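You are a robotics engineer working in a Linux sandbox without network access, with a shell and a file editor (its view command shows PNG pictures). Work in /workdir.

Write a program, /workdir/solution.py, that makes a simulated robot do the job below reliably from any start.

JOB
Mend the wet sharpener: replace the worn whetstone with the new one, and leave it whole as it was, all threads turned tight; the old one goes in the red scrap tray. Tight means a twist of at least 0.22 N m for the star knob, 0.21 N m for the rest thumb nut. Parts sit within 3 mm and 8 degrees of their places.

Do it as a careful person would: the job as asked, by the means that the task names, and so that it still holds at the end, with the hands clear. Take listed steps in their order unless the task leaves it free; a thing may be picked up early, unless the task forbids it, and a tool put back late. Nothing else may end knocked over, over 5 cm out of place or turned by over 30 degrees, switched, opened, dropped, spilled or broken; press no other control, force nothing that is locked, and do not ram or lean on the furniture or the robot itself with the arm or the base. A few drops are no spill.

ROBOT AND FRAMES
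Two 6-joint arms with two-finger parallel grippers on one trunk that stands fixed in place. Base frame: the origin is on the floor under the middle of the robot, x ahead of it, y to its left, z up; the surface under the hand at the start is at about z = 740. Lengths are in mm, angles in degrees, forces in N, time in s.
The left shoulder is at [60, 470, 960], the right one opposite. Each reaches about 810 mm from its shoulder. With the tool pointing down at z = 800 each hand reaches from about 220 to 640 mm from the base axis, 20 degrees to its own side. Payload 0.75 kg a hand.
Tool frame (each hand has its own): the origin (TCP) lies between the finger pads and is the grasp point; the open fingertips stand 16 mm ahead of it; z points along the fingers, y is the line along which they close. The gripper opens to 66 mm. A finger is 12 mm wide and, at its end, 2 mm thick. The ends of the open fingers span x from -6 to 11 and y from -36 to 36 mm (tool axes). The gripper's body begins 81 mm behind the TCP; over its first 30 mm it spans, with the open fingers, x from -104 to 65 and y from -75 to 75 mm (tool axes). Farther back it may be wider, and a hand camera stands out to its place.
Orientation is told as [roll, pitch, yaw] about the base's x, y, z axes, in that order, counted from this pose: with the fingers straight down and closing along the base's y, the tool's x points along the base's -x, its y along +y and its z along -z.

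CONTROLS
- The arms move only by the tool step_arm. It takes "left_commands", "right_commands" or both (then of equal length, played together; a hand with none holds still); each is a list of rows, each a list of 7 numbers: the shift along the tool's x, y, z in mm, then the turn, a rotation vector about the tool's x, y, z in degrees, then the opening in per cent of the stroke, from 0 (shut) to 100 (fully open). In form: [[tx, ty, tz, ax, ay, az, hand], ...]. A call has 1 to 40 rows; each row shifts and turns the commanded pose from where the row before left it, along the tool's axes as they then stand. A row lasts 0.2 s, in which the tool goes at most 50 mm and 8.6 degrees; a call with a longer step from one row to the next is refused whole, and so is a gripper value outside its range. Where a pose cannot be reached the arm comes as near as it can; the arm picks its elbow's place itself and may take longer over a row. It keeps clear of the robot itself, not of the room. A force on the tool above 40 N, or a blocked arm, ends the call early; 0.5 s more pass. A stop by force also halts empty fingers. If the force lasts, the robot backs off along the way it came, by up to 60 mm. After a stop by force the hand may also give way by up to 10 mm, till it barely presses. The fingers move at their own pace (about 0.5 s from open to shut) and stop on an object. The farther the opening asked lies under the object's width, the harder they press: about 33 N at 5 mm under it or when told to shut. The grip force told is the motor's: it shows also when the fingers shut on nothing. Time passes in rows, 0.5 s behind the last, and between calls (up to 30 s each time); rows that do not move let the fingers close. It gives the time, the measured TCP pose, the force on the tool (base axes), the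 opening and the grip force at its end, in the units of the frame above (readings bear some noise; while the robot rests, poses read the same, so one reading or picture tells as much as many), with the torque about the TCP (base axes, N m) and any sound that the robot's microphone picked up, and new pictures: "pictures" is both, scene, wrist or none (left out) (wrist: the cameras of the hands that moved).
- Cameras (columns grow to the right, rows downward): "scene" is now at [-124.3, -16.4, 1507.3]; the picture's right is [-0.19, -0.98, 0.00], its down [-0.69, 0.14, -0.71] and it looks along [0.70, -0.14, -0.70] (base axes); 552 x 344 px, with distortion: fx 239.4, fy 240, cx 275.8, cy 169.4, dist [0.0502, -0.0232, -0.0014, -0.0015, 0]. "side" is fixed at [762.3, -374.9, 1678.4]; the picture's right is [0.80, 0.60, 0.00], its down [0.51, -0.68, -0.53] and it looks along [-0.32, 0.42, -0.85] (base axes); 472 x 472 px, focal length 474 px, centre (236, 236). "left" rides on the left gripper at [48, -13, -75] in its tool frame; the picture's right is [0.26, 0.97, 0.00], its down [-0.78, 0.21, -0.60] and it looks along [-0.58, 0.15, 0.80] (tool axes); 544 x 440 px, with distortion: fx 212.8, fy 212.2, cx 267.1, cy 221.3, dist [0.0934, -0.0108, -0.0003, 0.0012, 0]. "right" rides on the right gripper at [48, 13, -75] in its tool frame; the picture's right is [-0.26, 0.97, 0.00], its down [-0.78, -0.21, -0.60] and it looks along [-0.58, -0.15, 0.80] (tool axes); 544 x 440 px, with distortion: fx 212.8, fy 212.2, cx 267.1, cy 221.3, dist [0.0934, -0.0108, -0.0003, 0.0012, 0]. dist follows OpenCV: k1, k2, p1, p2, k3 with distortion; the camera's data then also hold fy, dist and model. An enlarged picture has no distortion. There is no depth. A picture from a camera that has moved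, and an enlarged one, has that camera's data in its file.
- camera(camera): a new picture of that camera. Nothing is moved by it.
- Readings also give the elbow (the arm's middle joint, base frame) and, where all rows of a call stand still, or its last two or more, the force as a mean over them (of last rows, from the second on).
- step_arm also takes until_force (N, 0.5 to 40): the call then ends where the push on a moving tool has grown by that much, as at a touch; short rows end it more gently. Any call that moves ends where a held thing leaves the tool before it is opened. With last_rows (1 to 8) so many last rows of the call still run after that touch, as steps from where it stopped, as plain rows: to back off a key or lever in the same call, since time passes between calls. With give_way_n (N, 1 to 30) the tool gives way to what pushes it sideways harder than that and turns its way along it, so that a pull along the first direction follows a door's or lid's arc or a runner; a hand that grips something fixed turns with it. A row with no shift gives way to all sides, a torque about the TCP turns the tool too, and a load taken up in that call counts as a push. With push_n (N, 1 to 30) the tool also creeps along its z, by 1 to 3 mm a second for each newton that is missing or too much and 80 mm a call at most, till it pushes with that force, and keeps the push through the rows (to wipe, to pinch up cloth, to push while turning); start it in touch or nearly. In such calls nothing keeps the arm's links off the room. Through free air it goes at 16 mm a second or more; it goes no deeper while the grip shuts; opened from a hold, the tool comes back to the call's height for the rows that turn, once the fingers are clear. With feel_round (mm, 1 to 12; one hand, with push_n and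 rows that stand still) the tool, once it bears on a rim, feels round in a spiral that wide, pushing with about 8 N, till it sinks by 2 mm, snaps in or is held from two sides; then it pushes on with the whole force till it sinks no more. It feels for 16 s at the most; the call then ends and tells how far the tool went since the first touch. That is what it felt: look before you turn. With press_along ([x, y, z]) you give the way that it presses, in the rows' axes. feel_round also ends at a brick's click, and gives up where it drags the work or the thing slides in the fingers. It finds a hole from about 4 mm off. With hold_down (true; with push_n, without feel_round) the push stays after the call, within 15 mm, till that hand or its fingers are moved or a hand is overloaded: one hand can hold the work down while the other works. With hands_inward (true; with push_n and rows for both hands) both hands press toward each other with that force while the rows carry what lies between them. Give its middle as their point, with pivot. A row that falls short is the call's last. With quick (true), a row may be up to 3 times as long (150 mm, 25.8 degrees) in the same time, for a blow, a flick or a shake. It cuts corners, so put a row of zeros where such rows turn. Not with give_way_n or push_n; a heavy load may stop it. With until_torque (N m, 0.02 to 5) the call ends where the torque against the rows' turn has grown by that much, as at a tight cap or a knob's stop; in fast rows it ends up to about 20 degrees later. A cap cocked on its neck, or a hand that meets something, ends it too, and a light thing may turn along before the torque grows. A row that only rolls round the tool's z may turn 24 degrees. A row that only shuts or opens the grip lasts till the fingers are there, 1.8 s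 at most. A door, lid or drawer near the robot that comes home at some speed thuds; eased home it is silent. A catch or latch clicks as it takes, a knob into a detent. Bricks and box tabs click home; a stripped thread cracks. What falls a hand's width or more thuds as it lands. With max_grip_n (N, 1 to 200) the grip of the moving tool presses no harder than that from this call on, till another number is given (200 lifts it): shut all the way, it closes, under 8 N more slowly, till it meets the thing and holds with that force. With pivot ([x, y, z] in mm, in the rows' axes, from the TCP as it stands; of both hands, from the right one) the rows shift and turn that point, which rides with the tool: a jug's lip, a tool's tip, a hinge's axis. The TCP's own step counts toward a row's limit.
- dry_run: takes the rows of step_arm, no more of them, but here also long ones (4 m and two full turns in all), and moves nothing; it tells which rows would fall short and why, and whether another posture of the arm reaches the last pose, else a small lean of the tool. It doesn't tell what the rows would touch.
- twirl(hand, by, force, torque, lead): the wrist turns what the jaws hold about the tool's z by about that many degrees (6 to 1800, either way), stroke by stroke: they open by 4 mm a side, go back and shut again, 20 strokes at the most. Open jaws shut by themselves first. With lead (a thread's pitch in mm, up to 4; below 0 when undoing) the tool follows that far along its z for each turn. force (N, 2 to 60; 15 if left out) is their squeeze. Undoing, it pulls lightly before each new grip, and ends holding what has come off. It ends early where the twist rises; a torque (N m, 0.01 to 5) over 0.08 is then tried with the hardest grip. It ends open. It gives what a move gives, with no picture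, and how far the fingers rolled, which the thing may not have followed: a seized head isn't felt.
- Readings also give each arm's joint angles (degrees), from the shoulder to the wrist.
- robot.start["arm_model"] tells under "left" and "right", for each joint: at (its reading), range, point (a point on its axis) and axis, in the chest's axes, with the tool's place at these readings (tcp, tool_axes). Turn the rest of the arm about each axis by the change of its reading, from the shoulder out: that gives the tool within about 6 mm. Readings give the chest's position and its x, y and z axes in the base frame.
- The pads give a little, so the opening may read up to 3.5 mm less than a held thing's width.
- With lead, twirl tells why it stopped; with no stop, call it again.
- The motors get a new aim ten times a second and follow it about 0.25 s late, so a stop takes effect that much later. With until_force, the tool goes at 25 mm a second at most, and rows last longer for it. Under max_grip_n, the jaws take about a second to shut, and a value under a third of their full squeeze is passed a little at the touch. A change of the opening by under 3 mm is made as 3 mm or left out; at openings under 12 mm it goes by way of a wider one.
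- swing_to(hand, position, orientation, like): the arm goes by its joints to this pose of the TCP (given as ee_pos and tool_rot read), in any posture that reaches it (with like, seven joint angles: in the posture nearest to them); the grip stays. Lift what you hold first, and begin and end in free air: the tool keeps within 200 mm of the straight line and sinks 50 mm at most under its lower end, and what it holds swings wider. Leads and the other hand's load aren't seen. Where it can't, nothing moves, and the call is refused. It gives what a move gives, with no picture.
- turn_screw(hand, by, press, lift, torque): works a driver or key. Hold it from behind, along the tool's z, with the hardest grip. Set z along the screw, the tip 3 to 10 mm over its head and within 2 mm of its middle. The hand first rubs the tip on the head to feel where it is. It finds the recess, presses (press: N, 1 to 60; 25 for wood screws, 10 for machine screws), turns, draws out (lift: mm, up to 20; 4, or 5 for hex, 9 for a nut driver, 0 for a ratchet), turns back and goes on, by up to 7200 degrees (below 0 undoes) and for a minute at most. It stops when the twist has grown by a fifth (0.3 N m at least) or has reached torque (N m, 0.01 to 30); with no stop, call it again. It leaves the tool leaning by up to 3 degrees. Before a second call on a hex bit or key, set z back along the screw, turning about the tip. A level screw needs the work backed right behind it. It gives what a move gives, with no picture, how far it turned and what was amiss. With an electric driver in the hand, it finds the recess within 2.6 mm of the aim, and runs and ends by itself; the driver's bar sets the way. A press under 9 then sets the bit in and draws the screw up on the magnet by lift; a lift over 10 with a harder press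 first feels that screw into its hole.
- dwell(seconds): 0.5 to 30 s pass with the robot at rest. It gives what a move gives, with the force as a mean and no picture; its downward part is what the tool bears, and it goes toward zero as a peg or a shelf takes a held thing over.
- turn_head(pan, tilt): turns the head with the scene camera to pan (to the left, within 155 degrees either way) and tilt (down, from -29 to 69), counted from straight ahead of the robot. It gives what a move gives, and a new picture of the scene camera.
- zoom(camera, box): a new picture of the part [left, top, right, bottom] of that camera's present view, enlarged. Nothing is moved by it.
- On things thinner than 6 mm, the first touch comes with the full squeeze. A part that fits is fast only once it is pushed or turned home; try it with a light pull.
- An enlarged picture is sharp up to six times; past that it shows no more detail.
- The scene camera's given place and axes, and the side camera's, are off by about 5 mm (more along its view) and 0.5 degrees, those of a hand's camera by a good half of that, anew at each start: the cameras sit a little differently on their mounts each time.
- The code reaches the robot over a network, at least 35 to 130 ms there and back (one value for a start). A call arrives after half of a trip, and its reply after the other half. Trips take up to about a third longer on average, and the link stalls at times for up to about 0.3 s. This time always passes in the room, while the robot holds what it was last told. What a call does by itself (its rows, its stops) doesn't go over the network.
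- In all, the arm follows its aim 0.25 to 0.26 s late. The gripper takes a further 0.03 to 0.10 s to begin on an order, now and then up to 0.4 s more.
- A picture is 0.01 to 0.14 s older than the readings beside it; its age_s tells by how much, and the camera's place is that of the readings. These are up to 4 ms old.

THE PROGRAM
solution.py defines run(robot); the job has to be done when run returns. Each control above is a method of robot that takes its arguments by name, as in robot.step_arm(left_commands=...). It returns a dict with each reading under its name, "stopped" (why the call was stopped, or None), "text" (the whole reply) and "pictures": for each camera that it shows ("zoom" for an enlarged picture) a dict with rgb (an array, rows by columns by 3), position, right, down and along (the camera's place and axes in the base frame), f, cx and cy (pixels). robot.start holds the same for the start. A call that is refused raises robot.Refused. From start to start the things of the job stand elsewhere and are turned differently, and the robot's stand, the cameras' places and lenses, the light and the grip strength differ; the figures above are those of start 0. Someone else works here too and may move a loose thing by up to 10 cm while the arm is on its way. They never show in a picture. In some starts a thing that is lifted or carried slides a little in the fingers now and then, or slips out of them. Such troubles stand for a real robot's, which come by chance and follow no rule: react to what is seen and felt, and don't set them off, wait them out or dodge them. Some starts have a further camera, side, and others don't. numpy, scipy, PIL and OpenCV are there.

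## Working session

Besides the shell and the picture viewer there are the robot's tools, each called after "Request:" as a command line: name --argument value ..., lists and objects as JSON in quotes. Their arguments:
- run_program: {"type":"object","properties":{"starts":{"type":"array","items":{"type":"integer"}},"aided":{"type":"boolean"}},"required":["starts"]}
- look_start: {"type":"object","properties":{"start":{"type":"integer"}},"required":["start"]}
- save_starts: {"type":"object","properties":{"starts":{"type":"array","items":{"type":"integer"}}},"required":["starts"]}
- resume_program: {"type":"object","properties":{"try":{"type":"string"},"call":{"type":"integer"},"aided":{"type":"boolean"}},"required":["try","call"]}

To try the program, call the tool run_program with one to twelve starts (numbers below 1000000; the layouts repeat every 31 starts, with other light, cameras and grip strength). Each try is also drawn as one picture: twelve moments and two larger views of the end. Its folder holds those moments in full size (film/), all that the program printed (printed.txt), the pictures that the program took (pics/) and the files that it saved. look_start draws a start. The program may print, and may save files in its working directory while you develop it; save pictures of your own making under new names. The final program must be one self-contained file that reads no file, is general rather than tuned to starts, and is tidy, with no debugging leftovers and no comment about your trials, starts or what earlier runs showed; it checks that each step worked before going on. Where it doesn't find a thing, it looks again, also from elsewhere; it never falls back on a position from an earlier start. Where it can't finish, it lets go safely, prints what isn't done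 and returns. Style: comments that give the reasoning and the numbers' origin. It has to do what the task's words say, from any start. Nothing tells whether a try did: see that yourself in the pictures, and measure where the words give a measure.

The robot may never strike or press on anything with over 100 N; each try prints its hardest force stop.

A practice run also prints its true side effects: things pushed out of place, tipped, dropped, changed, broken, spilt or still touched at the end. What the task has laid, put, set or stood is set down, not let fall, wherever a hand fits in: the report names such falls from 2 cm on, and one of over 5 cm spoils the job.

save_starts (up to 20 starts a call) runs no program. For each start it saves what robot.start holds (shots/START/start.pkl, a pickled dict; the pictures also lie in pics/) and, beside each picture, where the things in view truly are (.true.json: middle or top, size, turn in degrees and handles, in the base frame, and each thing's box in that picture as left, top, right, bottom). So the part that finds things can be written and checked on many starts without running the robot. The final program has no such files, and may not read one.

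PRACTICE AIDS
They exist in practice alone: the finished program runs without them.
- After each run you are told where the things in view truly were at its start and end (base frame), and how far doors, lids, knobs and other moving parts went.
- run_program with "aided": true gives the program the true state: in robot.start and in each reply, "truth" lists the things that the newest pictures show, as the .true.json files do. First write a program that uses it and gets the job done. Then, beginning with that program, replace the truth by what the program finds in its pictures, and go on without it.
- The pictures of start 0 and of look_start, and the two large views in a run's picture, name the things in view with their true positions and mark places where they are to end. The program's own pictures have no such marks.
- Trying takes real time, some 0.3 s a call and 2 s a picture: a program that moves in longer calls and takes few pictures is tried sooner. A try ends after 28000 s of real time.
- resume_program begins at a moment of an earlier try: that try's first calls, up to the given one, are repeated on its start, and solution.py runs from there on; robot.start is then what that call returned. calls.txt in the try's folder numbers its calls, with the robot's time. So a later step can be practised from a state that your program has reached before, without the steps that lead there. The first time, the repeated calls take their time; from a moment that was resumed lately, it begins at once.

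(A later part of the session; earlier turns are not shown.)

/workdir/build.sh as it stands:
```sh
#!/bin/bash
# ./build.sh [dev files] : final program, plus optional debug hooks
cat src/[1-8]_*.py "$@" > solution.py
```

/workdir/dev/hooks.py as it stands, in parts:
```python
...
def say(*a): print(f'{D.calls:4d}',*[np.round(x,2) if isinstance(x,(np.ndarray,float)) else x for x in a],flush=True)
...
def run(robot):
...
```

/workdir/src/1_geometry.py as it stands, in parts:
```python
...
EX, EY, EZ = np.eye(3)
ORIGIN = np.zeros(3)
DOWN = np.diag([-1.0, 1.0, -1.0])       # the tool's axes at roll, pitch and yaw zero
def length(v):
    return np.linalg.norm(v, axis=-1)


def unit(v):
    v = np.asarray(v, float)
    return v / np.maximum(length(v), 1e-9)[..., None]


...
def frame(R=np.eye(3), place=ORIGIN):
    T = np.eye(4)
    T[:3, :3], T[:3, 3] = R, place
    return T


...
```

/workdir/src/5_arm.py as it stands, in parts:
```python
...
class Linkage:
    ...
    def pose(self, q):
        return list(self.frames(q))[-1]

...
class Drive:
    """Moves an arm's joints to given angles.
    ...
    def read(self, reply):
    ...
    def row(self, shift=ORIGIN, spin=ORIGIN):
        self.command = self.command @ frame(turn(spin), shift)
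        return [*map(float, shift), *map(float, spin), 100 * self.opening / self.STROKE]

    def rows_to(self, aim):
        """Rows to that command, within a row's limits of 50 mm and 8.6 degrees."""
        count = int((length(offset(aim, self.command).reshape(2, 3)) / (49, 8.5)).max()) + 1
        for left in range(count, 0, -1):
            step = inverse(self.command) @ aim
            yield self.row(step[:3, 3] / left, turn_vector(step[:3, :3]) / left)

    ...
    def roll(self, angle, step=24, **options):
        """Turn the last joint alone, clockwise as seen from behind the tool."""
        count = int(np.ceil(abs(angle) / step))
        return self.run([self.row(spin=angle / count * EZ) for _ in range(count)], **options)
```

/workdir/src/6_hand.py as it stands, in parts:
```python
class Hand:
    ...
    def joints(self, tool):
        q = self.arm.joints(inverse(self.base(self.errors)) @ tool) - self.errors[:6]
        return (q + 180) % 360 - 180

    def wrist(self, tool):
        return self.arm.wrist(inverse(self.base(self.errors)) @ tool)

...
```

```bash
cd /workdir && cat dev/hooks.py dev/x1.py t/common.py t/moves.py; cat runs/024_start5/printed.txt | head -120
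```

```text
# ================= DEBUG HOOKS
import pickle as _pk, time as _time, traceback as _tb, io as _io
np.set_printoptions(precision=2, suppress=True, linewidth=220)
RESUME=None; UNTIL=None; VERB=0
class D: calls=0; log=[]; truth=[]; origin=None; job=None; pic=None; t=0; last=None; fits=[]
def say(*a): print(f'{D.calls:4d}',*[np.round(x,2) if isinstance(x,(np.ndarray,float)) else x for x in a],flush=True)
class Spy:
    def __init__(s,robot): s._r=robot; s.start=robot.start; s.Refused=robot.Refused
    def __getattr__(s,name):
        def call(**kw):
            r=getattr(s._r,name)(**kw); D.calls+=1; D.t=r.get('time_s',D.t); D.last=r
            if r.get('pictures'):
                D.truth=r.get('truth') or []; D.pic=list(r['pictures'].values())[0]
            if r['stopped']: say('STOPPED',r['stopped'])
            odd=[l for l in r['text'].split('\n') if l and 'joints allow' not in l and not l.startswith(('left_','right_','chest','head','time_s','truth','stops so far','stopped'))]
            if odd and name=='step_arm' and not r.get('pictures'): say('TEXT',' | '.join(odd)[:300])
            return r
        return call
NAMES={'drip feeder':'drip feeder','left thumb nut':'rest thumb nut','right thumb nut':'rest thumb nut','tool rest':'tool rest','star knob':'star knob','stone flange':'stone flange','worn stone':'worn whetstone','new stone':'new whetstone','scrap tray':'red scrap tray'}
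def vs_truth(part,pose):
    if D.origin is None: return ''
    c=apply(pose,(-22 if 'feeder' in part.name else 0,0,part.height/2))
    T=[t for t in D.truth if t['name']==NAMES[part.name] and 'centre' in t]
    if not T: return 'no truth'
    t=min(T,key=lambda t:length(t['centre']-D.origin-c))
    e=c-(t['centre']-D.origin)
    return f"err {e.round(1)} yaw {heading(pose[:,0]):.1f}/{t['yaw']+90} tilt {tilt(pose):.1f}/{t['tilt']}"+(' BAD' if length(e)>4 else '')
def wrap(cls,name):
    def deco(f):
        old=getattr(cls,name); setattr(cls,name,lambda *a,**k:f(old,*a,**k))
    return deco
_match=match
def match(*a,**k):
    m=_match(*a,**k); D.fits.append(m); return m
def keep(kind,view,hand=None):
    b=D.job.bench; pic=dict(D.pic); buf=_io.BytesIO()
    pic['rgb']=cv2.imencode('.png',pic['rgb'])[1]
    D.log.append(dict(call=D.calls,kind=kind,pic=pic,pose=view.pose.copy(),truth=D.truth,origin=D.origin,parts={p.name:(p.pose,p.untouched) for p in b.parts},
        **(dict(tool=hand.tool,gap=hand.drive.gap,held=hand.held and hand.held.name,inhand=hand.inhand,side=hand.drive.side,q=hand.drive.q) if hand else {})))
@wrap(Hand,'look')
def _(old,h):
    was=h.camera(h.errors); knew=h.knows_fingers; v=old(h); m=D.fits[-1]
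    if not knew: say('  fingers',D.fits[-2].share,D.fits[-2].count,h.errors[6:12])
    say('  look',h.drive.side[0],float(m.share),m.count,'innov',offset(m.move,np.eye(4),apply(h.tool,h.point)),'at',apply(h.tool,h.point).round(0)); keep('look',v,h); return v
@wrap(Hand,'see_held')
def _(old,h,v):
    was=h.inhand
    try: old(h,v)
    finally:
        m=D.fits[-1]; say('  held',h.held.name,float(m.share),m.count,offset(h.inhand,was),vs_truth(h.held,h.tool@h.inhand)); D.log[-1]['inhand2']=h.inhand
@wrap(Bench,'overview')
def _(old,b,*a):
    v=old(b,*a); keep('zoom',v); return v
_accept=Bench.accept
def _acc(part,pose,found,share):
    was=part.pose; ok=_accept(part,pose,found,share)
    say('  seen' if ok else '  UNSEEN',part.name,float(found.share),found.count,pose[:3,3],vs_truth(part,pose)); D.log[-1].setdefault('seen',[]).append((part.name,pose,ok)); return ok
Bench.accept=staticmethod(_acc)
@wrap(Hand,'settle')
def _(old,h,goal,tol):
    n=D.calls; first=h.miss(goal)
    try: old(h,goal,tol)
    finally:
        if D.calls>n and (VERB or tol!=1.0 or D.calls>n+3): say('  settle',D.calls-n,'tol',tol,first[:3],'->',h.miss(goal))
@wrap(Hand,'slide')
def _(old,h,line,heights):
    out=[]; ok=True
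    for z in heights:
        ok=old(h,line,[z]); e=h.miss(up(line,z)); out.append(f'{z:.0f}:({e[0]:.1f},{e[1]:.1f},{e[2]:.1f})')
        if not ok: break
    say('  slide',ok,*out,'rot',h.miss(up(line,z))[3:],'F',h.drive.reply[h.drive.side+'_wrist_force']); return ok
@wrap(Hand,'travel')
def _(old,h,goal):
    old(h,goal); say('  travel',goal[:3,3].round(0),'tilt',round(tilt(goal)),'yaw',round(heading(-goal[:,0])),'miss',h.miss(goal),'bias',h.drive.bias,'play',h.drive.extra_play)
@wrap(Hand,'take')
def _(old,h,part):
    old(h,part); say('  took',part.name,h.drive.gap,h.drive.reply[h.drive.side+'_grasp_force'],h.inhand[:3,3])
@wrap(Drive,'roll')
def _(old,d,angle,step=24,**k):
    r=old(d,angle,step,**k)
    if abs(angle)<10 or r: say('   roll',angle,'q5',d.q[5],'twist',float(d.twist),'gap',d.gap)
    return r
@wrap(Drive,'follow')
def _(old,d,path,free=True,**k):
    q0=d.q; old(d,path,free,**k); D.moves.append((D.calls,d.side,q0,path[-1],d.q,free,d.weight,d.load_point,d.bias.copy(),d.extra_play.copy(),d.arm.joints(d.command),len(path)))
D.moves=[]
def snapshot(job):
    b=job.bench
    return dict(calls=D.calls,origin=D.origin,start=D.start,hand=job.hands.index(job.hand) if job.hand else None,bench={k:getattr(b,k) for k in('robot_base','head_base')},
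      scene=b.scene and {k:v for k,v in b.scene.__dict__.items() if k!='lab'},parts=[(p.pose,p.untouched) for p in b.parts],
      hands=[({k:v for k,v in h.__dict__.items() if k not in('drive','bench','arm','held')},{k:v for k,v in h.drive.__dict__.items() if k not in('robot','arm','reply')}) for h in job.hands])
def restore(job,s):
    b=job.bench; b.__dict__.update(s['bench']); b.scene=View.__new__(View); b.scene.__dict__.update(s['scene'])
    for p,(pose,u) in zip(b.parts,s['parts']): p.pose,p.untouched=pose,u
    for h,(a,d) in zip(job.hands,s['hands']): h.__dict__.update(a); h.drive.__dict__.update(d)
    job.hand=None if s['hand'] is None else job.hands[s['hand']]; D.calls=s['calls']; D.origin=s['origin']
class Halt(Exception): pass
@wrap(Job,'steps')
def _(old,job):
    D.job=job; steps=list(old(job)); D.index={s[0]:i for i,s in enumerate(steps)}
    if RESUME: restore(job,D.saved); steps=steps[D.saved['step']:]
    return steps
@wrap(Job,'persist')
def _(old,job,words,*a):
    i=D.index.get(words)
    if i is not None:
        _pk.dump({**snapshot(job),'step':i},open(f'ck{i}.pkl','wb'))
        if UNTIL is not None and i>=UNTIL: raise Halt
    say('=====',i,words,'t',D.t,'wall',round(_time.time()-D.t0)); return old(job,words,*a)
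_run=run
def run(robot):
    D.t0=_time.time(); spy=Spy(robot)
    if RESUME: D.saved=_pk.load(open('/workdir/runs/'+RESUME,'rb')); spy.start=D.saved['start']
    D.start={k:v for k,v in spy.start.items() if k!='truth'}; D.start['pictures']={k:{**p,'rgb':p['rgb'][:8,:8]} for k,p in spy.start['pictures'].items()}
    for t in ([] if RESUME else robot.start.get('truth') or []):
        if t['name']=='wet sharpener': D.origin=np.array([t['centre'][0]-25,t['centre'][1],752.])
    try: (globals().get('EXPERIMENT') or _run)(spy)
    except Halt: pass
    except Exception: print(_tb.format_exc())
    say('END t',D.t,'wall',round(_time.time()-D.t0)); _pk.dump(D.log,open('log.pkl','wb')); _pk.dump(D.moves,open('moves.pkl','wb'))
def EXPERIMENT(robot):
    d=Drive(robot,'left'); out=[]; d.command=down(np.array(robot.start['left_ee_pos'])+[-.7,.7,8.7]); c=d.arm.joints(d.command)
    def go(goal,n,tag):
        nonlocal c
        goal=np.array(goal,float); rows=[]
        for t in np.arange(1,n+1)/n: rows+=d.rows_to(d.arm.pose(c+(goal-c)*t))
        d.run(rows); c=goal; out.append((tag,c,d.q,d.reply['time_s'])); say(tag,c,d.q-c,float(length(d.arm.wrist(d.arm.pose(c)))),d.reply['time_s'])
    Q=lambda a,b,e=0:(35,a,b,0,180-a-b+e,0)
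    go(Q(35,50),16,'far')
    for b in list(range(46,17,-4))+list(range(22,51,4)): go(Q(35+(50-b)/2,b),3,'null')
    go(Q(45,30),4,'far')
    for k in range(2):
        for b in (32,34,32,30,28,26,28,30): go(Q(45,b),2,'q2')
    for k in range(2):
        for a in (46.5,48,46.5,45,43.5,42,43.5,45): go(Q(a,30),2,'q1')
    for k in range(2):
        for b in (34,30,26,30): go((35,45,b,0,105,0),1,'q2 only')
    for k in range(2):
        for b in (110,105,100,105): go((35,45,30,0,b,0),2,'q4 only')
    _pk.dump(out,open('x.pkl','wb'))
import sys,pickle,json,time,glob,os
sys.dont_write_bytecode=True
exec(''.join(open(f).read() for f in sorted(glob.glob('/workdir/src/[1-8]_*.py'))))
from PIL import Image,ImageDraw
np.set_printoptions(precision=2,suppress=True,linewidth=200)
def draw(rgb,view,bodies,others=(),zoom=2,col=(255,0,255),im=None):
    if im is None: im=cv2.resize(rgb,None,fx=zoom,fy=zoom,interpolation=cv2.INTER_CUBIC)
    o=Outline(view,bodies,list(others),spacing=3)
    for u,t in zip(o.pixels,o.tones):
        q=np.round((u+.5)*zoom-.5).astype(int); im[max(q[1],0):q[1]+max(1,int(zoom)//2+1),max(q[0],0):q[0]+max(1,int(zoom)//2+1)]=col if t.any() else (0,255,255)
    return im
def sheet(ims,cols,out='/workdir/v/a.png',labels=None):
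    w=max(i.shape[1] for i in ims);h=max(i.shape[0] for i in ims); W=Image.new('RGB',(w*cols,h*((len(ims)+cols-1)//cols)))
    for k,i in enumerate(ims):
        i=Image.fromarray(i)
        if labels: ImageDraw.Draw(i).text((4,4),str(labels[k]),fill=(255,255,0))
        W.paste(i,(k%cols*w,k//cols*h))
    W.save(out)
def start(n):
    s=pickle.load(open(f'/workdir/shots/{n}/start.pkl','rb')); T=json.load(open(f'/workdir/shots/{n}/pics/000_side.true.json'))['things']
    c=[t for t in T if t['name']=='stone flange'][0]['centre']; return s,np.array([c[0],c[1],752.])
class Fake:
    Refused=KeyError
    def __init__(s,start): s.start=start
exec(open('/workdir/t/common.py').read())
M=pickle.load(open(f'/workdir/runs/{sys.argv[1]}/moves.pkl','rb')); a,b=map(int,sys.argv[2:4])
for c,side,q0,goal,q,free,w,lp,bias,play,cmd,n in M:
    if a<=c<=b: print(c,side[0],'F' if free else '-',n,'q',q.round(1),'step',goal-q0,'miss',q-goal,'cmd-q',cmd-q,'bias',bias)
   1 far [35. 35. 50.  0. 95.  0.] [ 0.13  1.51 -1.9   0.02  1.39  0.17] 571.51 3.8
   2 null [35. 37. 46.  0. 97.  0.] [ 0.12  1.43 -1.29  0.01  1.28 -0.04] 578.18 5.0
   3 null [35. 39. 42.  0. 99.  0.] [ 0.12  1.39 -1.13  0.01  1.16 -0.04] 584.14 6.2
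   4 null [ 35.  41.  38.   0. 101.   0.] [ 0.08  1.39 -0.88  0.1   0.92 -0.05] 589.39 7.3
   5 null [ 35.  43.  34.   0. 103.   0.] [ 0.05  1.81 -1.92  0.09  1.55 -0.06] 593.93 8.5
   6 null [ 35.  45.  30.   0. 105.   0.] [ 0.07  1.96 -2.22  0.1   1.69 -0.05] 597.74 9.7
   7 null [ 35.  47.  26.   0. 107.   0.] [ 0.08  3.1  -4.53  0.1   2.85 -0.05] 600.83 10.9
   8 null [ 35.  49.  22.   0. 109.   0.] [ 0.05  4.62 -7.6   0.09  4.28 -0.06] 603.18 12.1
   9 null [ 35.  51.  18.   0. 111.   0.] [ 0.05  2.73 -3.81  0.09  2.46 -0.06] 604.8 13.3
  10 null [ 35.  49.  22.   0. 109.   0.] [ 0.05  4.99 -8.32  0.09  4.68 -0.06] 603.18 14.4
  11 null [ 35.  47.  26.   0. 107.   0.] [ 0.08  5.05 -5.83  0.1   3.28 -0.04] 600.83 15.6
  12 null [ 35.  45.  30.   0. 105.   0.] [ 0.06  4.3  -4.34  0.1   2.44 -0.05] 597.74 16.8
  13 null [ 35.  43.  34.   0. 103.   0.] [ 0.04  3.59 -3.01  0.09  1.87 -0.07] 593.93 18.0
  14 null [ 35.  41.  38.   0. 101.   0.] [ 0.04  3.1  -2.09  0.09  1.37 -0.07] 589.39 19.2
  15 null [35. 39. 42.  0. 99.  0.] [ 0.05  3.23 -2.22  0.09  1.34 -0.07] 584.14 20.4
  16 null [35. 37. 46.  0. 97.  0.] [ 0.07  3.28 -2.41  0.1   1.47 -0.06] 578.18 21.6
  17 null [35. 35. 50.  0. 95.  0.] [ 0.04  3.18 -2.43  0.11  1.57 -0.08] 571.51 22.8
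  18 far [ 35.  45.  30.   0. 105.   0.] [ 0.02  1.61 -1.45  0.11  1.23 -0.07] 597.74 24.1
  19 q2 [ 35.  45.  32.   0. 103.   0.] [ 0.03  2.7  -4.04  0.11  2.55 -0.07] 595.93 25.1
  20 q2 [ 35.  45.  34.   0. 101.   0.] [ 0.05  2.74 -3.02  0.11  1.86 -0.06] 593.93 26.1
  21 q2 [ 35.  45.  32.   0. 103.   0.] [ 0.03  2.7  -2.31  0.11  1.69 -0.07] 595.93 27.1
  22 q2 [ 35.  45.  30.   0. 105.   0.] [ 0.01  2.7  -3.09  0.1   2.09 -0.08] 597.74 28.3
  23 q2 [ 35.  45.  28.   0. 107.   0.] [ 0.03  2.71 -3.78  0.11  2.41 -0.07] 599.38 29.3
  24 q2 [ 35.  45.  26.   0. 109.   0.] [ 0.02  3.   -3.89  0.1   2.41 -0.07] 600.83 30.3
  25 q2 [ 35.  45.  28.   0. 107.   0.] [ 0.03  3.47 -5.23  0.11  3.28 -0.07] 599.38 31.3
  26 q2 [ 35.  45.  30.   0. 105.   0.] [ 0.03  3.61 -3.26  0.11  2.02 -0.07] 597.74 32.3
  27 q2 [ 35.  45.  32.   0. 103.   0.] [ 0.04  3.61 -4.43  0.11  2.56 -0.06] 595.93 33.3
  28 q2 [ 35.  45.  34.   0. 101.   0.] [ 0.04  3.48 -2.73  0.11  1.77 -0.07] 593.93 34.2
  29 q2 [ 35.  45.  32.   0. 103.   0.] [ 0.03  3.38 -2.52  0.11  1.87 -0.07] 595.93 35.2
  30 q2 [ 35.  45.  30.   0. 105.   0.] [ 0.02  3.38 -4.63  0.1   2.79 -0.08] 597.74 36.2
  31 q2 [ 35.  45.  28.   0. 107.   0.] [ 0.01  3.78 -5.63  0.1   3.27 -0.08] 599.38 37.2
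  32 q2 [ 35.  45.  26.   0. 109.   0.] [ 0.02  3.99 -6.03  0.11  3.45 -0.12] 600.83 38.2
  33 q2 [ 35.  45.  28.   0. 107.   0.] [ 0.03  3.99 -5.51  0.11  3.07 -0.12] 599.38 39.2
  34 q2 [ 35.  45.  30.   0. 105.   0.] [ 0.04  4.03 -5.12  0.11  2.83 -0.07] 597.74 40.3
  35 q1 [ 35.   46.5  30.    0.  103.5   0. ] [ 0.03  2.73 -4.71  0.11  2.77 -0.07] 597.74 41.2
  36 q1 [ 35.  48.  30.   0. 102.   0.] [ 0.03  3.07 -4.69  0.11  3.08 -0.07] 597.74 42.2
  37 q1 [ 35.   46.5  30.    0.  103.5   0. ] [ 0.02  3.22 -2.13  0.11  1.54 -0.12] 597.74 43.5
  38 q1 [ 35.  45.  30.   0. 105.   0.] [ 0.02  3.38 -2.35  0.1   1.38 -0.18] 597.74 44.5
  39 q1 [ 35.   43.5  30.    0.  106.5   0. ] [ 0.03  4.18 -3.91  0.1   2.31 -0.17] 597.74 45.6
  40 q1 [ 35.  42.  30.   0. 108.   0.] [ 0.02  4.85 -4.69  0.1   2.77 -0.17] 597.74 46.6
  41 q1 [ 35.   43.5  30.    0.  106.5   0. ] [ 0.01  3.32 -4.9   0.1   2.79 -0.18] 597.74 47.5
  42 q1 [ 35.  45.  30.   0. 105.   0.] [ 0.03  2.78 -4.46  0.11  2.44 -0.17] 597.74 48.5
  43 q1 [ 35.   46.5  30.    0.  103.5   0. ] [ 0.    2.42 -4.    0.1   2.38 -0.19] 597.74 49.5
  44 q1 [ 35.  48.  30.   0. 102.   0.] [ 0.01  2.62 -3.4   0.11  2.38 -0.13] 597.74 50.5
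  45 q1 [ 35.   46.5  30.    0.  103.5   0. ] [ 0.01  4.13 -4.33  0.1   2.53 -0.18] 597.74 51.5
  46 q1 [ 35.  45.  30.   0. 105.   0.] [ 0.04  3.8  -3.23  0.11  1.75 -0.17] 597.74 52.5
  47 q1 [ 35.   43.5  30.    0.  106.5   0. ] [ 0.01  3.91 -3.22  0.1   1.78 -0.18] 597.74 53.5
  48 q1 [ 35.  42.  30.   0. 108.   0.] [ 0.03  3.78 -2.84  0.1   1.96 -0.17] 597.74 54.5
  49 q1 [ 35.   43.5  30.    0.  106.5   0. ] [ 0.01  2.45 -3.2   0.1   2.36 -0.18] 597.74 55.4
  50 q1 [ 35.  45.  30.   0. 105.   0.] [ 0.02  2.22 -3.4   0.11  2.09 -0.17] 597.74 56.4
  51 q2 only [ 35.  45.  34.   0. 105.   0.] [ 0.02  2.6  -4.29  0.    2.21 -0.14] 593.93 57.3
  52 q2 only [ 35.  45.  30.   0. 105.   0.] [ 0.    2.7  -3.3  -0.    2.3  -0.15] 597.74 58.1
  53 q2 only [ 35.  45.  26.   0. 105.   0.] [-0.    2.77 -4.02  0.11  2.69 -0.18] 600.83 59.0
  54 q2 only [ 35.  45.  30.   0. 105.   0.] [ 0.03  2.97 -1.92  0.11  1.08 -0.17] 597.74 59.7
  55 q2 only [ 35.  45.  34.   0. 105.   0.] [ 0.01  2.84 -2.19 -0.1   1.11 -0.16] 593.93 60.5
  56 q2 only [ 35.  45.  30.   0. 105.   0.] [ 0.02  2.74 -2.87  0.1   2.   -0.38] 597.74 61.3
  57 q2 only [ 35.  45.  26.   0. 105.   0.] [ 0.    2.72 -2.42  0.11  1.86 -0.38] 600.83 62.1
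  58 q2 only [ 35.  45.  30.   0. 105.   0.] [-0.01  2.67 -2.23  0.09  1.37 -0.39] 597.74 63.0
  59 q4 only [ 35.  45.  30.   0. 110.   0.] [-0.03  2.63 -3.8   0.07  2.38 -0.4 ] 597.74 64.0
  60 q4 only [ 35.  45.  30.   0. 105.   0.] [-0.03  2.63 -2.82  0.09  2.06 -0.4 ] 597.74 65.0
  61 q4 only [ 35.  45.  30.   0. 100.   0.] [-0.02  2.65 -2.42  0.01  1.94 -0.41] 597.74 65.9
  62 q4 only [ 35.  45.  30.   0. 105.   0.] [-0.02  2.65 -2.09  0.09  1.16 -0.4 ] 597.74 66.9
  63 q4 only [ 35.  45.  30.   0. 110.   0.] [-0.05  2.63 -2.81  0.12  1.37 -0.4 ] 597.74 67.9
  64 q4 only [ 35.  45.  30.   0. 105.   0.] [-0.01  2.61 -2.81  0.09  1.89 -0.39] 597.74 68.9
  65 q4 only [ 35.  45.  30.   0. 100.   0.] [-0.02  2.62 -3.13  0.11  1.96 -0.4 ] 597.74 69.9
  66 q4 only [ 35.  45.  30.   0. 105.   0.] [-0.05  2.6  -2.44  0.09  1.44 -0.41] 597.74 71.1
  66 END t 71.1 wall 76
```

View /workdir/start0/pics/000_side.png

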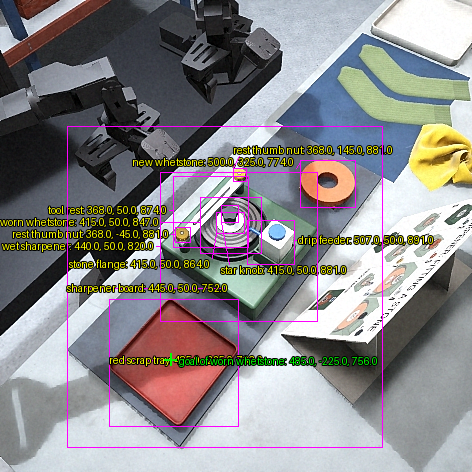

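```bash
cd /workdir && cat > dev/x2.py <<'EOF'
def EXPERIMENT(robot):
    d=Drive(robot,'left'); out=[]
    def rep(tag):
        c=d.arm.joints(d.command); out.append((tag,c,d.q,d.reply['time_s'])); say(tag.ljust(8),c,d.q-c,float(length(d.arm.wrist(d.command))),d.reply['time_s'])
    def swing(q,tag):
        T=d.arm.pose(np.array(q,float)); R=T[:3,:3]@DOWN.T
        rpy=[np.degrees(np.arctan2(R[2,1],R[2,2])),np.degrees(-np.arcsin(R[2,0])),np.degrees(np.arctan2(R[1,0],R[0,0]))]
        r=robot.swing_to(hand='left',position=T[:3,3].tolist(),orientation=[float(x) for x in rpy],like=[float(x) for x in np.insert(q,2,0)])
        d.read(r); d.command=T; rep(tag); return r
    def shift(v,tag,zeros=0):
        d.run(list(d.rows_to(frame(place=v)@d.command))+[d.row() for _ in range(zeros)]); rep(tag)
    Q=lambda a,b,e=0:(35,a,b,0,180-a-b+e,0)
    print(swing(Q(35,50),'swing')['text'])
    swing(Q(45,28),'swing')
    for k in range(3): shift(ORIGIN,'zero')
    for k in range(8): d.roll(48*(-1)**(k//2)); rep('roll')
    rad=unit(d.arm.wrist(d.command)); tan=unit(np.cross(EZ,rad)); upv=np.cross(rad,tan)
    for k in range(14): shift(-.25*rad,'in')
    for k in range(14): shift(.25*rad,'out')
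    for k in range(8): shift(2*tan*(-1)**(k//2),'tan')
    for k in range(8): shift(4*upv*(-1)**(k//4),'up')
    for k in range(8): shift(20*upv*(-1)**(k//2),'up20')
    for k in range(8): shift(20*upv*(-1)**(k//2),'up20z',4)
    for k in range(8): swing(Q(45+2*(k%2),28),'swing')
    for k in range(6): swing(Q(45,28,5*(k%2)),'swing4')
    _pk.dump(out,open('x.pkl','wb'))
EOF
./build.sh dev/hooks.py dev/x2.py
```

```text
(no output)
```

Request:
run_program --starts '[5]' --aided true

```text
start 5: the program ran to its end; ended at 80 s after 87 calls; force stops 0; side effects: none; picture: runs/025_start5/film.png
truly, at the start (base frame, mm): new whetstone middle [550.0, 125.0, 774.0], turned -90.0 degrees; stone flange middle [465.0, -150.0, 864.0], turned -90.0 degrees; tool rest middle [418.0, -150.0, 874.0], turned -90.0 degrees; drip feeder middle [557.0, -150.0, 891.0], turned -90.0 degrees; star knob middle [465.0, -150.0, 881.0], turned -90.0 degrees; rest thumb nut middle [418.0, -55.0, 881.0], turned -90.0 degrees; rest thumb nut middle [418.0, -245.0, 881.0], turned -90.0 degrees; worn whetstone middle [465.0, -150.0, 847.0], turned -90.0 degrees; red scrap tray top [535.0, -425.0, 756.0], turned 90.0 degrees; wet sharpener middle [490.0, -150.0, 820.0], turned -90.0 degrees; sharpener board middle [495.0, -150.0, 752.0], turned -90.0 degrees
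truly, at the end (base frame, mm): new whetstone middle [550.0, 125.0, 774.0], turned -90.0 degrees; stone flange middle [465.0, -150.0, 864.0], turned -90.0 degrees; tool rest middle [418.0, -150.0, 874.0], turned -90.0 degrees; drip feeder middle [557.0, -150.0, 891.0], turned -90.0 degrees; star knob middle [465.0, -150.0, 881.0], turned -90.0 degrees; rest thumb nut middle [418.0, -55.0, 881.0], turned -90.0 degrees; rest thumb nut middle [418.0, -245.0, 881.0], turned -90.0 degrees; worn whetstone middle [465.0, -150.0, 847.0], turned -90.0 degrees; red scrap tray top [535.0, -425.0, 756.0], turned 90.0 degrees; wet sharpener middle [490.0, -150.0, 820.0], turned -90.0 degrees; sharpener board middle [495.0, -150.0, 752.0], turned -90.0 degrees; green boot sock middle [525.0, 508.0, 743.0], its own corners (two of the hem, then the upper outer ends) [[353.0, 553.0, 746.0], [526.0, 422.0, 741.0], [713.0, 516.0, 742.0], [674.0, 586.0, 745.0]], the middle of its top edge [512.0, 520.0, 742.0], 100% lying open; yellow polishing cloth middle [761.0, 397.0, 757.0], its own corners [[796.0, 372.0, 740.0], [836.0, 440.0, 742.0], [655.0, 458.0, 741.0], [759.0, 279.0, 741.0]], 32% lying open
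   42.09  26.17  -0.   111.74   0.  ] [-0.15  1.13  2.52  0.   -1.16 -0.32] 600.71 53.5
  64 up20     [ 35.    43.31  27.56  -0.   109.13   0.  ] [-0.14 -0.11  1.51  0.01 -0.47 -0.27] 599.71 54.3
  65 up20     [ 35.  45.  28.  -0. 107.   0.] [-0.13 -0.49  1.89  0.01 -0.71 -0.27] 599.38 55.1
  66 up20z    [ 35.    43.31  27.56  -0.   109.13   0.  ] [-0.18  1.21  2.32  0.05 -1.16 -0.28] 599.71 56.7
  67 up20z    [ 35.    42.09  26.17  -0.   111.74   0.  ] [-0.17  1.95  0.91  0.05 -0.29 -0.27] 600.71 58.3
  68 up20z    [ 35.    43.31  27.56  -0.   109.13   0.  ] [-0.15  0.57  1.02  0.01 -0.45 -0.27] 599.71 59.9
  69 up20z    [ 35.  45.  28.  -0. 107.   0.] [-0.15  0.44  0.59  0.01  0.06 -0.28] 599.38 61.5
  70 up20z    [ 35.    43.31  27.56  -0.   109.13   0.  ] [-0.13  1.89  1.03  0.04 -0.13 -0.26] 599.71 63.0
  71 up20z    [ 35.    42.09  26.17  -0.   111.74   0.  ] [-0.13  2.5  -0.41  0.04  0.62 -0.31] 600.71 64.6
  72 up20z    [ 35.    43.31  27.56  -0.   109.13   0.  ] [-0.11  1.28 -0.29 -0.    0.25 -0.3 ] 599.71 66.2
  73 up20z    [ 35.  45.  28.  -0. 107.   0.] [-0.09  0.05  1.45 -0.   -0.62 -0.3 ] 599.38 67.8
  74 swing    [ 35.  45.  28.  -0. 107.   0.] [-0.08  0.05  1.47  0.   -0.6  -0.29] 599.38 68.6
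  75 swing    [ 35.  47.  28.  -0. 105.   0.] [-0.11  0.21  1.06 -0.   -0.16 -0.3 ] 599.38 69.6
  76 swing    [ 35.  45.  28.  -0. 107.   0.] [-0.1   2.12  1.08  0.04 -0.36 -0.29] 599.38 70.5
  77 swing    [ 35.  47.  28.  -0. 105.   0.] [-0.11  0.19  1.1   0.05 -0.22 -0.3 ] 599.38 71.3
  78 swing    [ 35.  45.  28.  -0. 107.   0.] [-0.1   2.03  1.16  0.04 -0.4  -0.29] 599.38 72.1
  79 swing    [ 35.  47.  28.  -0. 105.   0.] [-0.1   0.22  1.1   0.05 -0.12 -0.29] 599.38 72.9
  80 swing    [ 35.  45.  28.  -0. 107.   0.] [-0.09  2.19  0.87  0.04 -0.21 -0.29] 599.38 73.8
  81 swing    [ 35.  47.  28.  -0. 105.   0.] [-0.08  0.19  0.85  0.   -0.26 -0.29] 599.38 74.6
  82 swing4   [ 35.  45.  28.  -0. 107.   0.] [-0.1   2.06  0.96  0.04 -0.32 -0.29] 599.38 75.4
  83 swing4   [ 35.  45.  28.   0. 112.   0.] [-0.1   1.59  1.28 -0.01 -0.91 -0.25] 599.38 76.3
  84 swing4   [ 35.  45.  28.  -0. 107.   0.] [-0.1   1.5   1.17 -0.    0.15 -0.25] 599.38 77.2
  85 swing4   [ 35.  45.  28.   0. 112.   0.] [-0.07  1.45  0.78 -0.01 -0.11 -0.28] 599.38 78.1
  86 swing4   [ 35.  45.  28.  -0. 107.   0.] [-0.1   1.48 -0.2   0.1   0.82 -0.29] 599.38 79.0
  87 swing4   [ 35.  45.  28.   0. 112.   0.] [-0.09  1.47  0.28 -0.01 -0.02 -0.24] 599.38 79.9
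  87 END t 79.9 wall 80
```

```bash
cd /workdir && head -90 runs/025_start5/printed.txt | cut -c1-200
```

```text
   1 swing    [35. 35. 50.  0. 95.  0.] [0.01 0.5  0.09 0.01 0.26 0.61] 571.51 1.6
time_s: 1.6
left_ee_pos: [484.9, 172.4, 992.9]
left_tool_rot: [0.0, 0.8, -34.4]
left_wrist_force: [-0.5, -0.2, 1.4]
left_ft_torque: [0.02, 0.06, 0.02]
left_finger_gap: 66.1
left_grasp_force: 0.0
left_joint angles: [35.0, 35.5, 0.0, 50.1, 0.0, 95.3, 0.6]
left_elbow: [241.9, 341.8, 1169.9]
right_ee_pos: [314.5, -278.0, 1142.2]
right_tool_rot: [-0.7, 0.7, 0.0]
right_wrist_force: [-1.1, -1.5, -1.3]
right_ft_torque: [0.01, -0.04, -0.02]
right_finger_gap: 66.1
right_grasp_force: 0.1
right_joint angles: [37.1, -5.1, 0.0, 80.1, -0.2, 106.1, 37.0]
right_elbow: [86.1, -450.0, 1263.9]
chest position: [0.0, 0.1, 959.9]
chest axes: [[1.0, 0.0, 0.0], [0.0, 1.0, 0.0], [0.0, 0.0, 1.0]]
head pan, tilt: [-3.7, 47.1]
   2 swing    [ 35.  45.  28.  -0. 107.   0.] [0.01 0.62 0.89 0.01 0.05 0.51] 599.38 2.8
   3 zero     [ 35.  45.  28.  -0. 107.   0.] [0.01 0.76 0.59 0.01 0.2  0.51] 599.38 3.6
   4 zero     [ 35.  45.  28.  -0. 107.   0.] [0.01 0.76 0.57 0.01 0.19 0.5 ] 599.38 4.4
   5 zero     [ 35.  45.  28.  -0. 107.   0.] [0.01 0.76 0.57 0.01 0.18 0.51] 599.38 5.2
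   6 roll     [ 35.  45.  28.  -0. 107. -48.] [ 0.01  0.77  1.07  0.04 -0.13  0.72] 599.38 6.2
   7 roll     [ 35.  45.  28.  -0. 107. -96.] [ 0.01  0.78  1.81 -0.08 -0.87  0.24] 599.38 7.4
   8 roll     [ 35.  45.  28.  -0. 107. -48.] [ 0.01  0.8   1.69 -0.07 -0.72 -0.65] 599.38 8.4
   9 roll     [ 35.  45.  28.  -0. 107.   0.] [ 0.01  0.78  0.77 -0.01 -0.01 -0.9 ] 599.38 9.4
  10 roll     [ 35.  45.  28.  -0. 107. -48.] [0.02 0.97 0.15 0.01 0.47 0.71] 599.38 10.4
  11 roll     [ 35.  45.  28.  -0. 107. -96.] [ 0.02  1.01  0.91 -0.07 -0.4   0.4 ] 599.38 11.5
  12 roll     [ 35.  45.  28.  -0. 107. -48.] [-0.02  1.1  -0.21 -0.07  0.59 -0.87] 599.38 12.5
  13 roll     [ 35.  45.  28.  -0. 107.   0.] [ 0.01  1.51 -0.5  -0.01  0.59 -0.85] 599.38 13.5
  14 in       [ 35.    44.84  28.32  -0.   106.84   0.  ] [ 0.02  1.69  0.38 -0.   -0.06 -0.44] 599.13 14.2
  15 in       [ 35.    44.68  28.64  -0.   106.68   0.  ] [ 0.01  1.81  0.44 -0.   -0.12 -0.45] 598.88 15.0
  16 in       [ 35.    44.53  28.95  -0.   106.52  -0.  ] [ 0.01  1.95  0.12 -0.    0.04 -0.45] 598.63 15.8
  17 in       [ 35.    44.38  29.25  -0.   106.37  -0.  ] [ 0.    2.1  -0.18 -0.01  0.2  -0.45] 598.38 16.6
  18 in       [ 35.    44.23  29.55  -0.   106.22   0.  ] [ 0.02  1.96  0.75 -0.   -0.41 -0.39] 598.13 17.4
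  19 in       [ 35.    44.09  29.84  -0.   106.07   0.  ] [ 0.02  2.1   0.45 -0.   -0.26 -0.39] 597.88 18.2
  20 in       [ 35.    43.94  30.13  -0.   105.92   0.  ] [ 0.    1.88  0.76 -0.01 -0.34 -0.4 ] 597.63 19.0
  21 in       [ 35.    43.8   30.42  -0.   105.78   0.  ] [ 0.    2.01  0.47 -0.01 -0.2  -0.4 ] 597.38 19.8
  22 in       [ 35.    43.66  30.7   -0.   105.64   0.  ] [ 0.01  2.11  0.25 -0.01 -0.07 -0.4 ] 597.13 20.5
  23 in       [ 35.    43.52  30.98  -0.   105.5   -0.  ] [-0.    2.22  0.   -0.01  0.06 -0.4 ] 596.88 21.3
  24 in       [ 35.    43.39  31.25  -0.   105.36   0.  ] [-0.    2.35 -0.27 -0.01  0.2  -0.4 ] 596.63 22.1
  25 in       [ 35.    43.26  31.52  -0.   105.22  -0.  ] [-0.    2.37 -0.07 -0.01  0.   -0.4 ] 596.38 22.9
  26 in       [ 35.    43.12  31.79  -0.   105.09  -0.  ] [-0.01  2.49 -0.32 -0.01  0.16 -0.35] 596.13 23.7
  27 in       [ 35.    42.99  32.05  -0.   104.95  -0.  ] [ 0.01  2.08  0.52 -0.   -0.28 -0.34] 595.88 24.5
  28 out      [ 35.    43.12  31.79  -0.   105.09  -0.  ] [ 0.    1.95  0.79 -0.   -0.4  -0.35] 596.13 25.2
  29 out      [ 35.    43.26  31.52  -0.   105.22  -0.  ] [ 0.01  1.79  1.07 -0.   -0.36 -0.35] 596.38 26.3
  30 out      [ 35.    43.39  31.25  -0.   105.36   0.  ] [-0.    1.63  1.22 -0.   -0.32 -0.35] 596.63 27.1
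  31 out      [ 35.    43.52  30.98  -0.   105.5    0.  ] [ 0.01  1.48  1.11 -0.   -0.21 -0.35] 596.88 27.9
  32 out      [ 35.    43.66  30.7   -0.   105.64   0.  ] [-0.01  1.35  0.27 -0.    0.14 -0.35] 597.13 28.7
  33 out      [ 35.    43.8   30.42  -0.   105.78   0.  ] [-0.01  1.2   0.54 -0.   -0.   -0.35] 597.38 29.5
  34 out      [ 35.    43.94  30.13  -0.   105.92   0.  ] [ 0.    1.08  0.77 -0.   -0.14 -0.35] 597.63 30.2
  35 out      [ 35.    44.09  29.84  -0.   106.07   0.  ] [ 0.    0.93  1.05 -0.   -0.28 -0.35] 597.88 31.0
  36 out      [ 35.    44.23  29.55  -0.   106.22   0.  ] [ 0.01  0.8   0.51  0.   -0.02 -0.35] 598.13 31.8
  37 out      [ 35.    44.38  29.25  -0.   106.37   0.  ] [ 0.    0.7   0.71 -0.   -0.11 -0.35] 598.38 32.6
  38 out      [ 35.    44.53  28.95  -0.   106.52   0.  ] [-0.01  1.09 -0.17 -0.    0.42 -0.35] 598.63 33.4
  39 out      [ 35.    44.68  28.64  -0.   106.68   0.  ] [-0.01  0.97  0.07 -0.    0.28 -0.36] 598.88 34.2
  40 out      [ 35.    44.84  28.32  -0.   106.84   0.  ] [-0.01  0.81  0.38 -0.    0.12 -0.35] 599.13 35.0
  41 out      [ 35.  45.  28.  -0. 107.   0.] [-0.01  0.67  0.66 -0.   -0.03 -0.35] 599.38 35.7
  42 tan      [ 34.79  45.    28.    -0.   107.    -0.21] [ 0.2   0.77  0.45 -0.    0.05 -0.15] 599.38 36.5
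  43 tan      [ 34.58  45.01  27.98  -0.   107.01  -0.42] [0.34 0.94 0.09 0.   0.28 0.08] 599.39 37.3
  44 tan      [ 34.79  45.    28.    -0.   107.    -0.21] [ 0.11  1.12 -0.31 -0.    0.47 -0.14] 599.38 38.1
  45 tan      [ 35.  45.  28.  -0. 107.   0.] [-0.1   1.2  -0.41 -0.    0.37 -0.35] 599.38 39.1
  46 tan      [ 34.79  45.    28.    -0.   107.    -0.21] [ 0.08  1.18  1.08 -0.01 -0.43 -0.16] 599.38 39.9
  47 tan      [ 34.58  45.01  27.98  -0.   107.01  -0.42] [ 0.3   1.16  1.11  0.01 -0.19  0.06] 599.39 40.6
  48 tan      [ 34.79  45.    28.    -0.   107.    -0.21] [ 0.05  1.16  0.45  0.    0.06 -0.17] 599.38 41.5
  49 tan      [ 35.  45.  28.  -0. 107.   0.] [-0.17  1.16  0.67  0.   -0.21 -0.39] 599.38 42.3
  50 up       [ 35.    44.63  27.98  -0.   107.39   0.  ] [-0.16  1.53  1.08  0.   -0.61 -0.38] 599.39 43.1
  51 up       [ 35.    44.27  27.93  -0.   107.8    0.  ] [-0.17  1.68  1.4  -0.   -0.71 -0.38] 599.43 43.9
  52 up       [ 35.    43.93  27.84  -0.   108.23   0.  ] [-0.13  1.57  1.52  0.01 -0.78 -0.37] 599.5 44.7
  53 up       [ 35.    43.61  27.72  -0.   108.67   0.  ] [-0.14  1.9   0.86  0.   -0.12 -0.37] 599.59 45.5
  54 up       [ 35.    43.93  27.84  -0.   108.23   0.  ] [-0.13  1.56  0.73  0.01 -0.27 -0.32] 599.5 46.5
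  55 up       [ 35.    44.27  27.93  -0.   107.8    0.  ] [-0.16  1.21  0.84  0.   -0.13 -0.33] 599.43 47.2
  56 up       [ 35.    44.63  27.98  -0.   107.39   0.  ] [-0.14  0.85  1.08 -0.01 -0.33 -0.32] 599.39 48.0
  57 up       [ 35.  45.  28.  -0. 107.   0.] [-0.1   0.47  1.08 -0.   -0.42 -0.3 ] 599.38 48.8
  58 up20     [ 35.    43.31  27.56  -0.   109.13   0.  ] [-0.14  2.16  0.51 -0.02  0.05 -0.32] 599.71 49.6
  59 up20     [ 35.    42.09  26.17  -0.   111.74   0.  ] [-0.12  1.85  1.37 -0.01 -0.42 -0.31] 600.71 50.4
  60 up20     [ 35.    43.31  27.56  -0.   109.13   0.  ] [-0.11  0.48  1.79 -0.01 -0.79 -0.31] 599.71 51.2
  61 up20     [ 35.  45.  28.  -0. 107.   0.] [-0.13 -0.01  1.31  0.01 -0.08 -0.32] 599.38 52.0
  62 up20     [ 35.    43.31  27.56  -0.   109.13   0.  ] [-0.13  1.69  1.31  0.   -0.35 -0.31] 599.71 52.8
  63 up20     [ 35.    42.09  26.17  -0.   111.74   0.  ] [-0.15  1.13  2.52  0.   -1.16 -0.32] 600.71 53.5
  64 up20     [ 35.    43.31  27.56  -0.   109.13   0.  ] [-0.14 -0.11  1.51  0.01 -0.47 -0.27] 599.71 54.3
  65 up20     [ 35.  45.  28.  -0. 107.   0.] [-0.13 -0.49  1.89  0.01 -0.71 -0.27] 599.38 55.1
  66 up20z    [ 35.    43.31  27.56  -0.   109.13   0.  ] [-0.18  1.21  2.32  0.05 -1.16 -0.28] 599.71 56.7
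  67 up20z    [ 35.    42.09  26.17  -0.   111.74   0.  ] [-0.17  1.95  0.91  0.05 -0.29 -0.27] 600.71 58.3
  68 up20z    [ 35.    43.31  27.56  -0.   109.13   0.  ] [-0.15  0.57  1.02  0.01 -0.45 -0.27] 599.71 59.9
  69 up20z    [ 35.  45.  28.  -0. 107.   0.] [-0.15  0.44  0.59  0.01  0.06 -0.28] 599.38 61.5
  70 up20z    [ 35.    43.31  27.56  -0.   109.13   0.  ] [-0.13  1.89  1.03  0.04 -0.13 -0.26] 599.71 63.0
```

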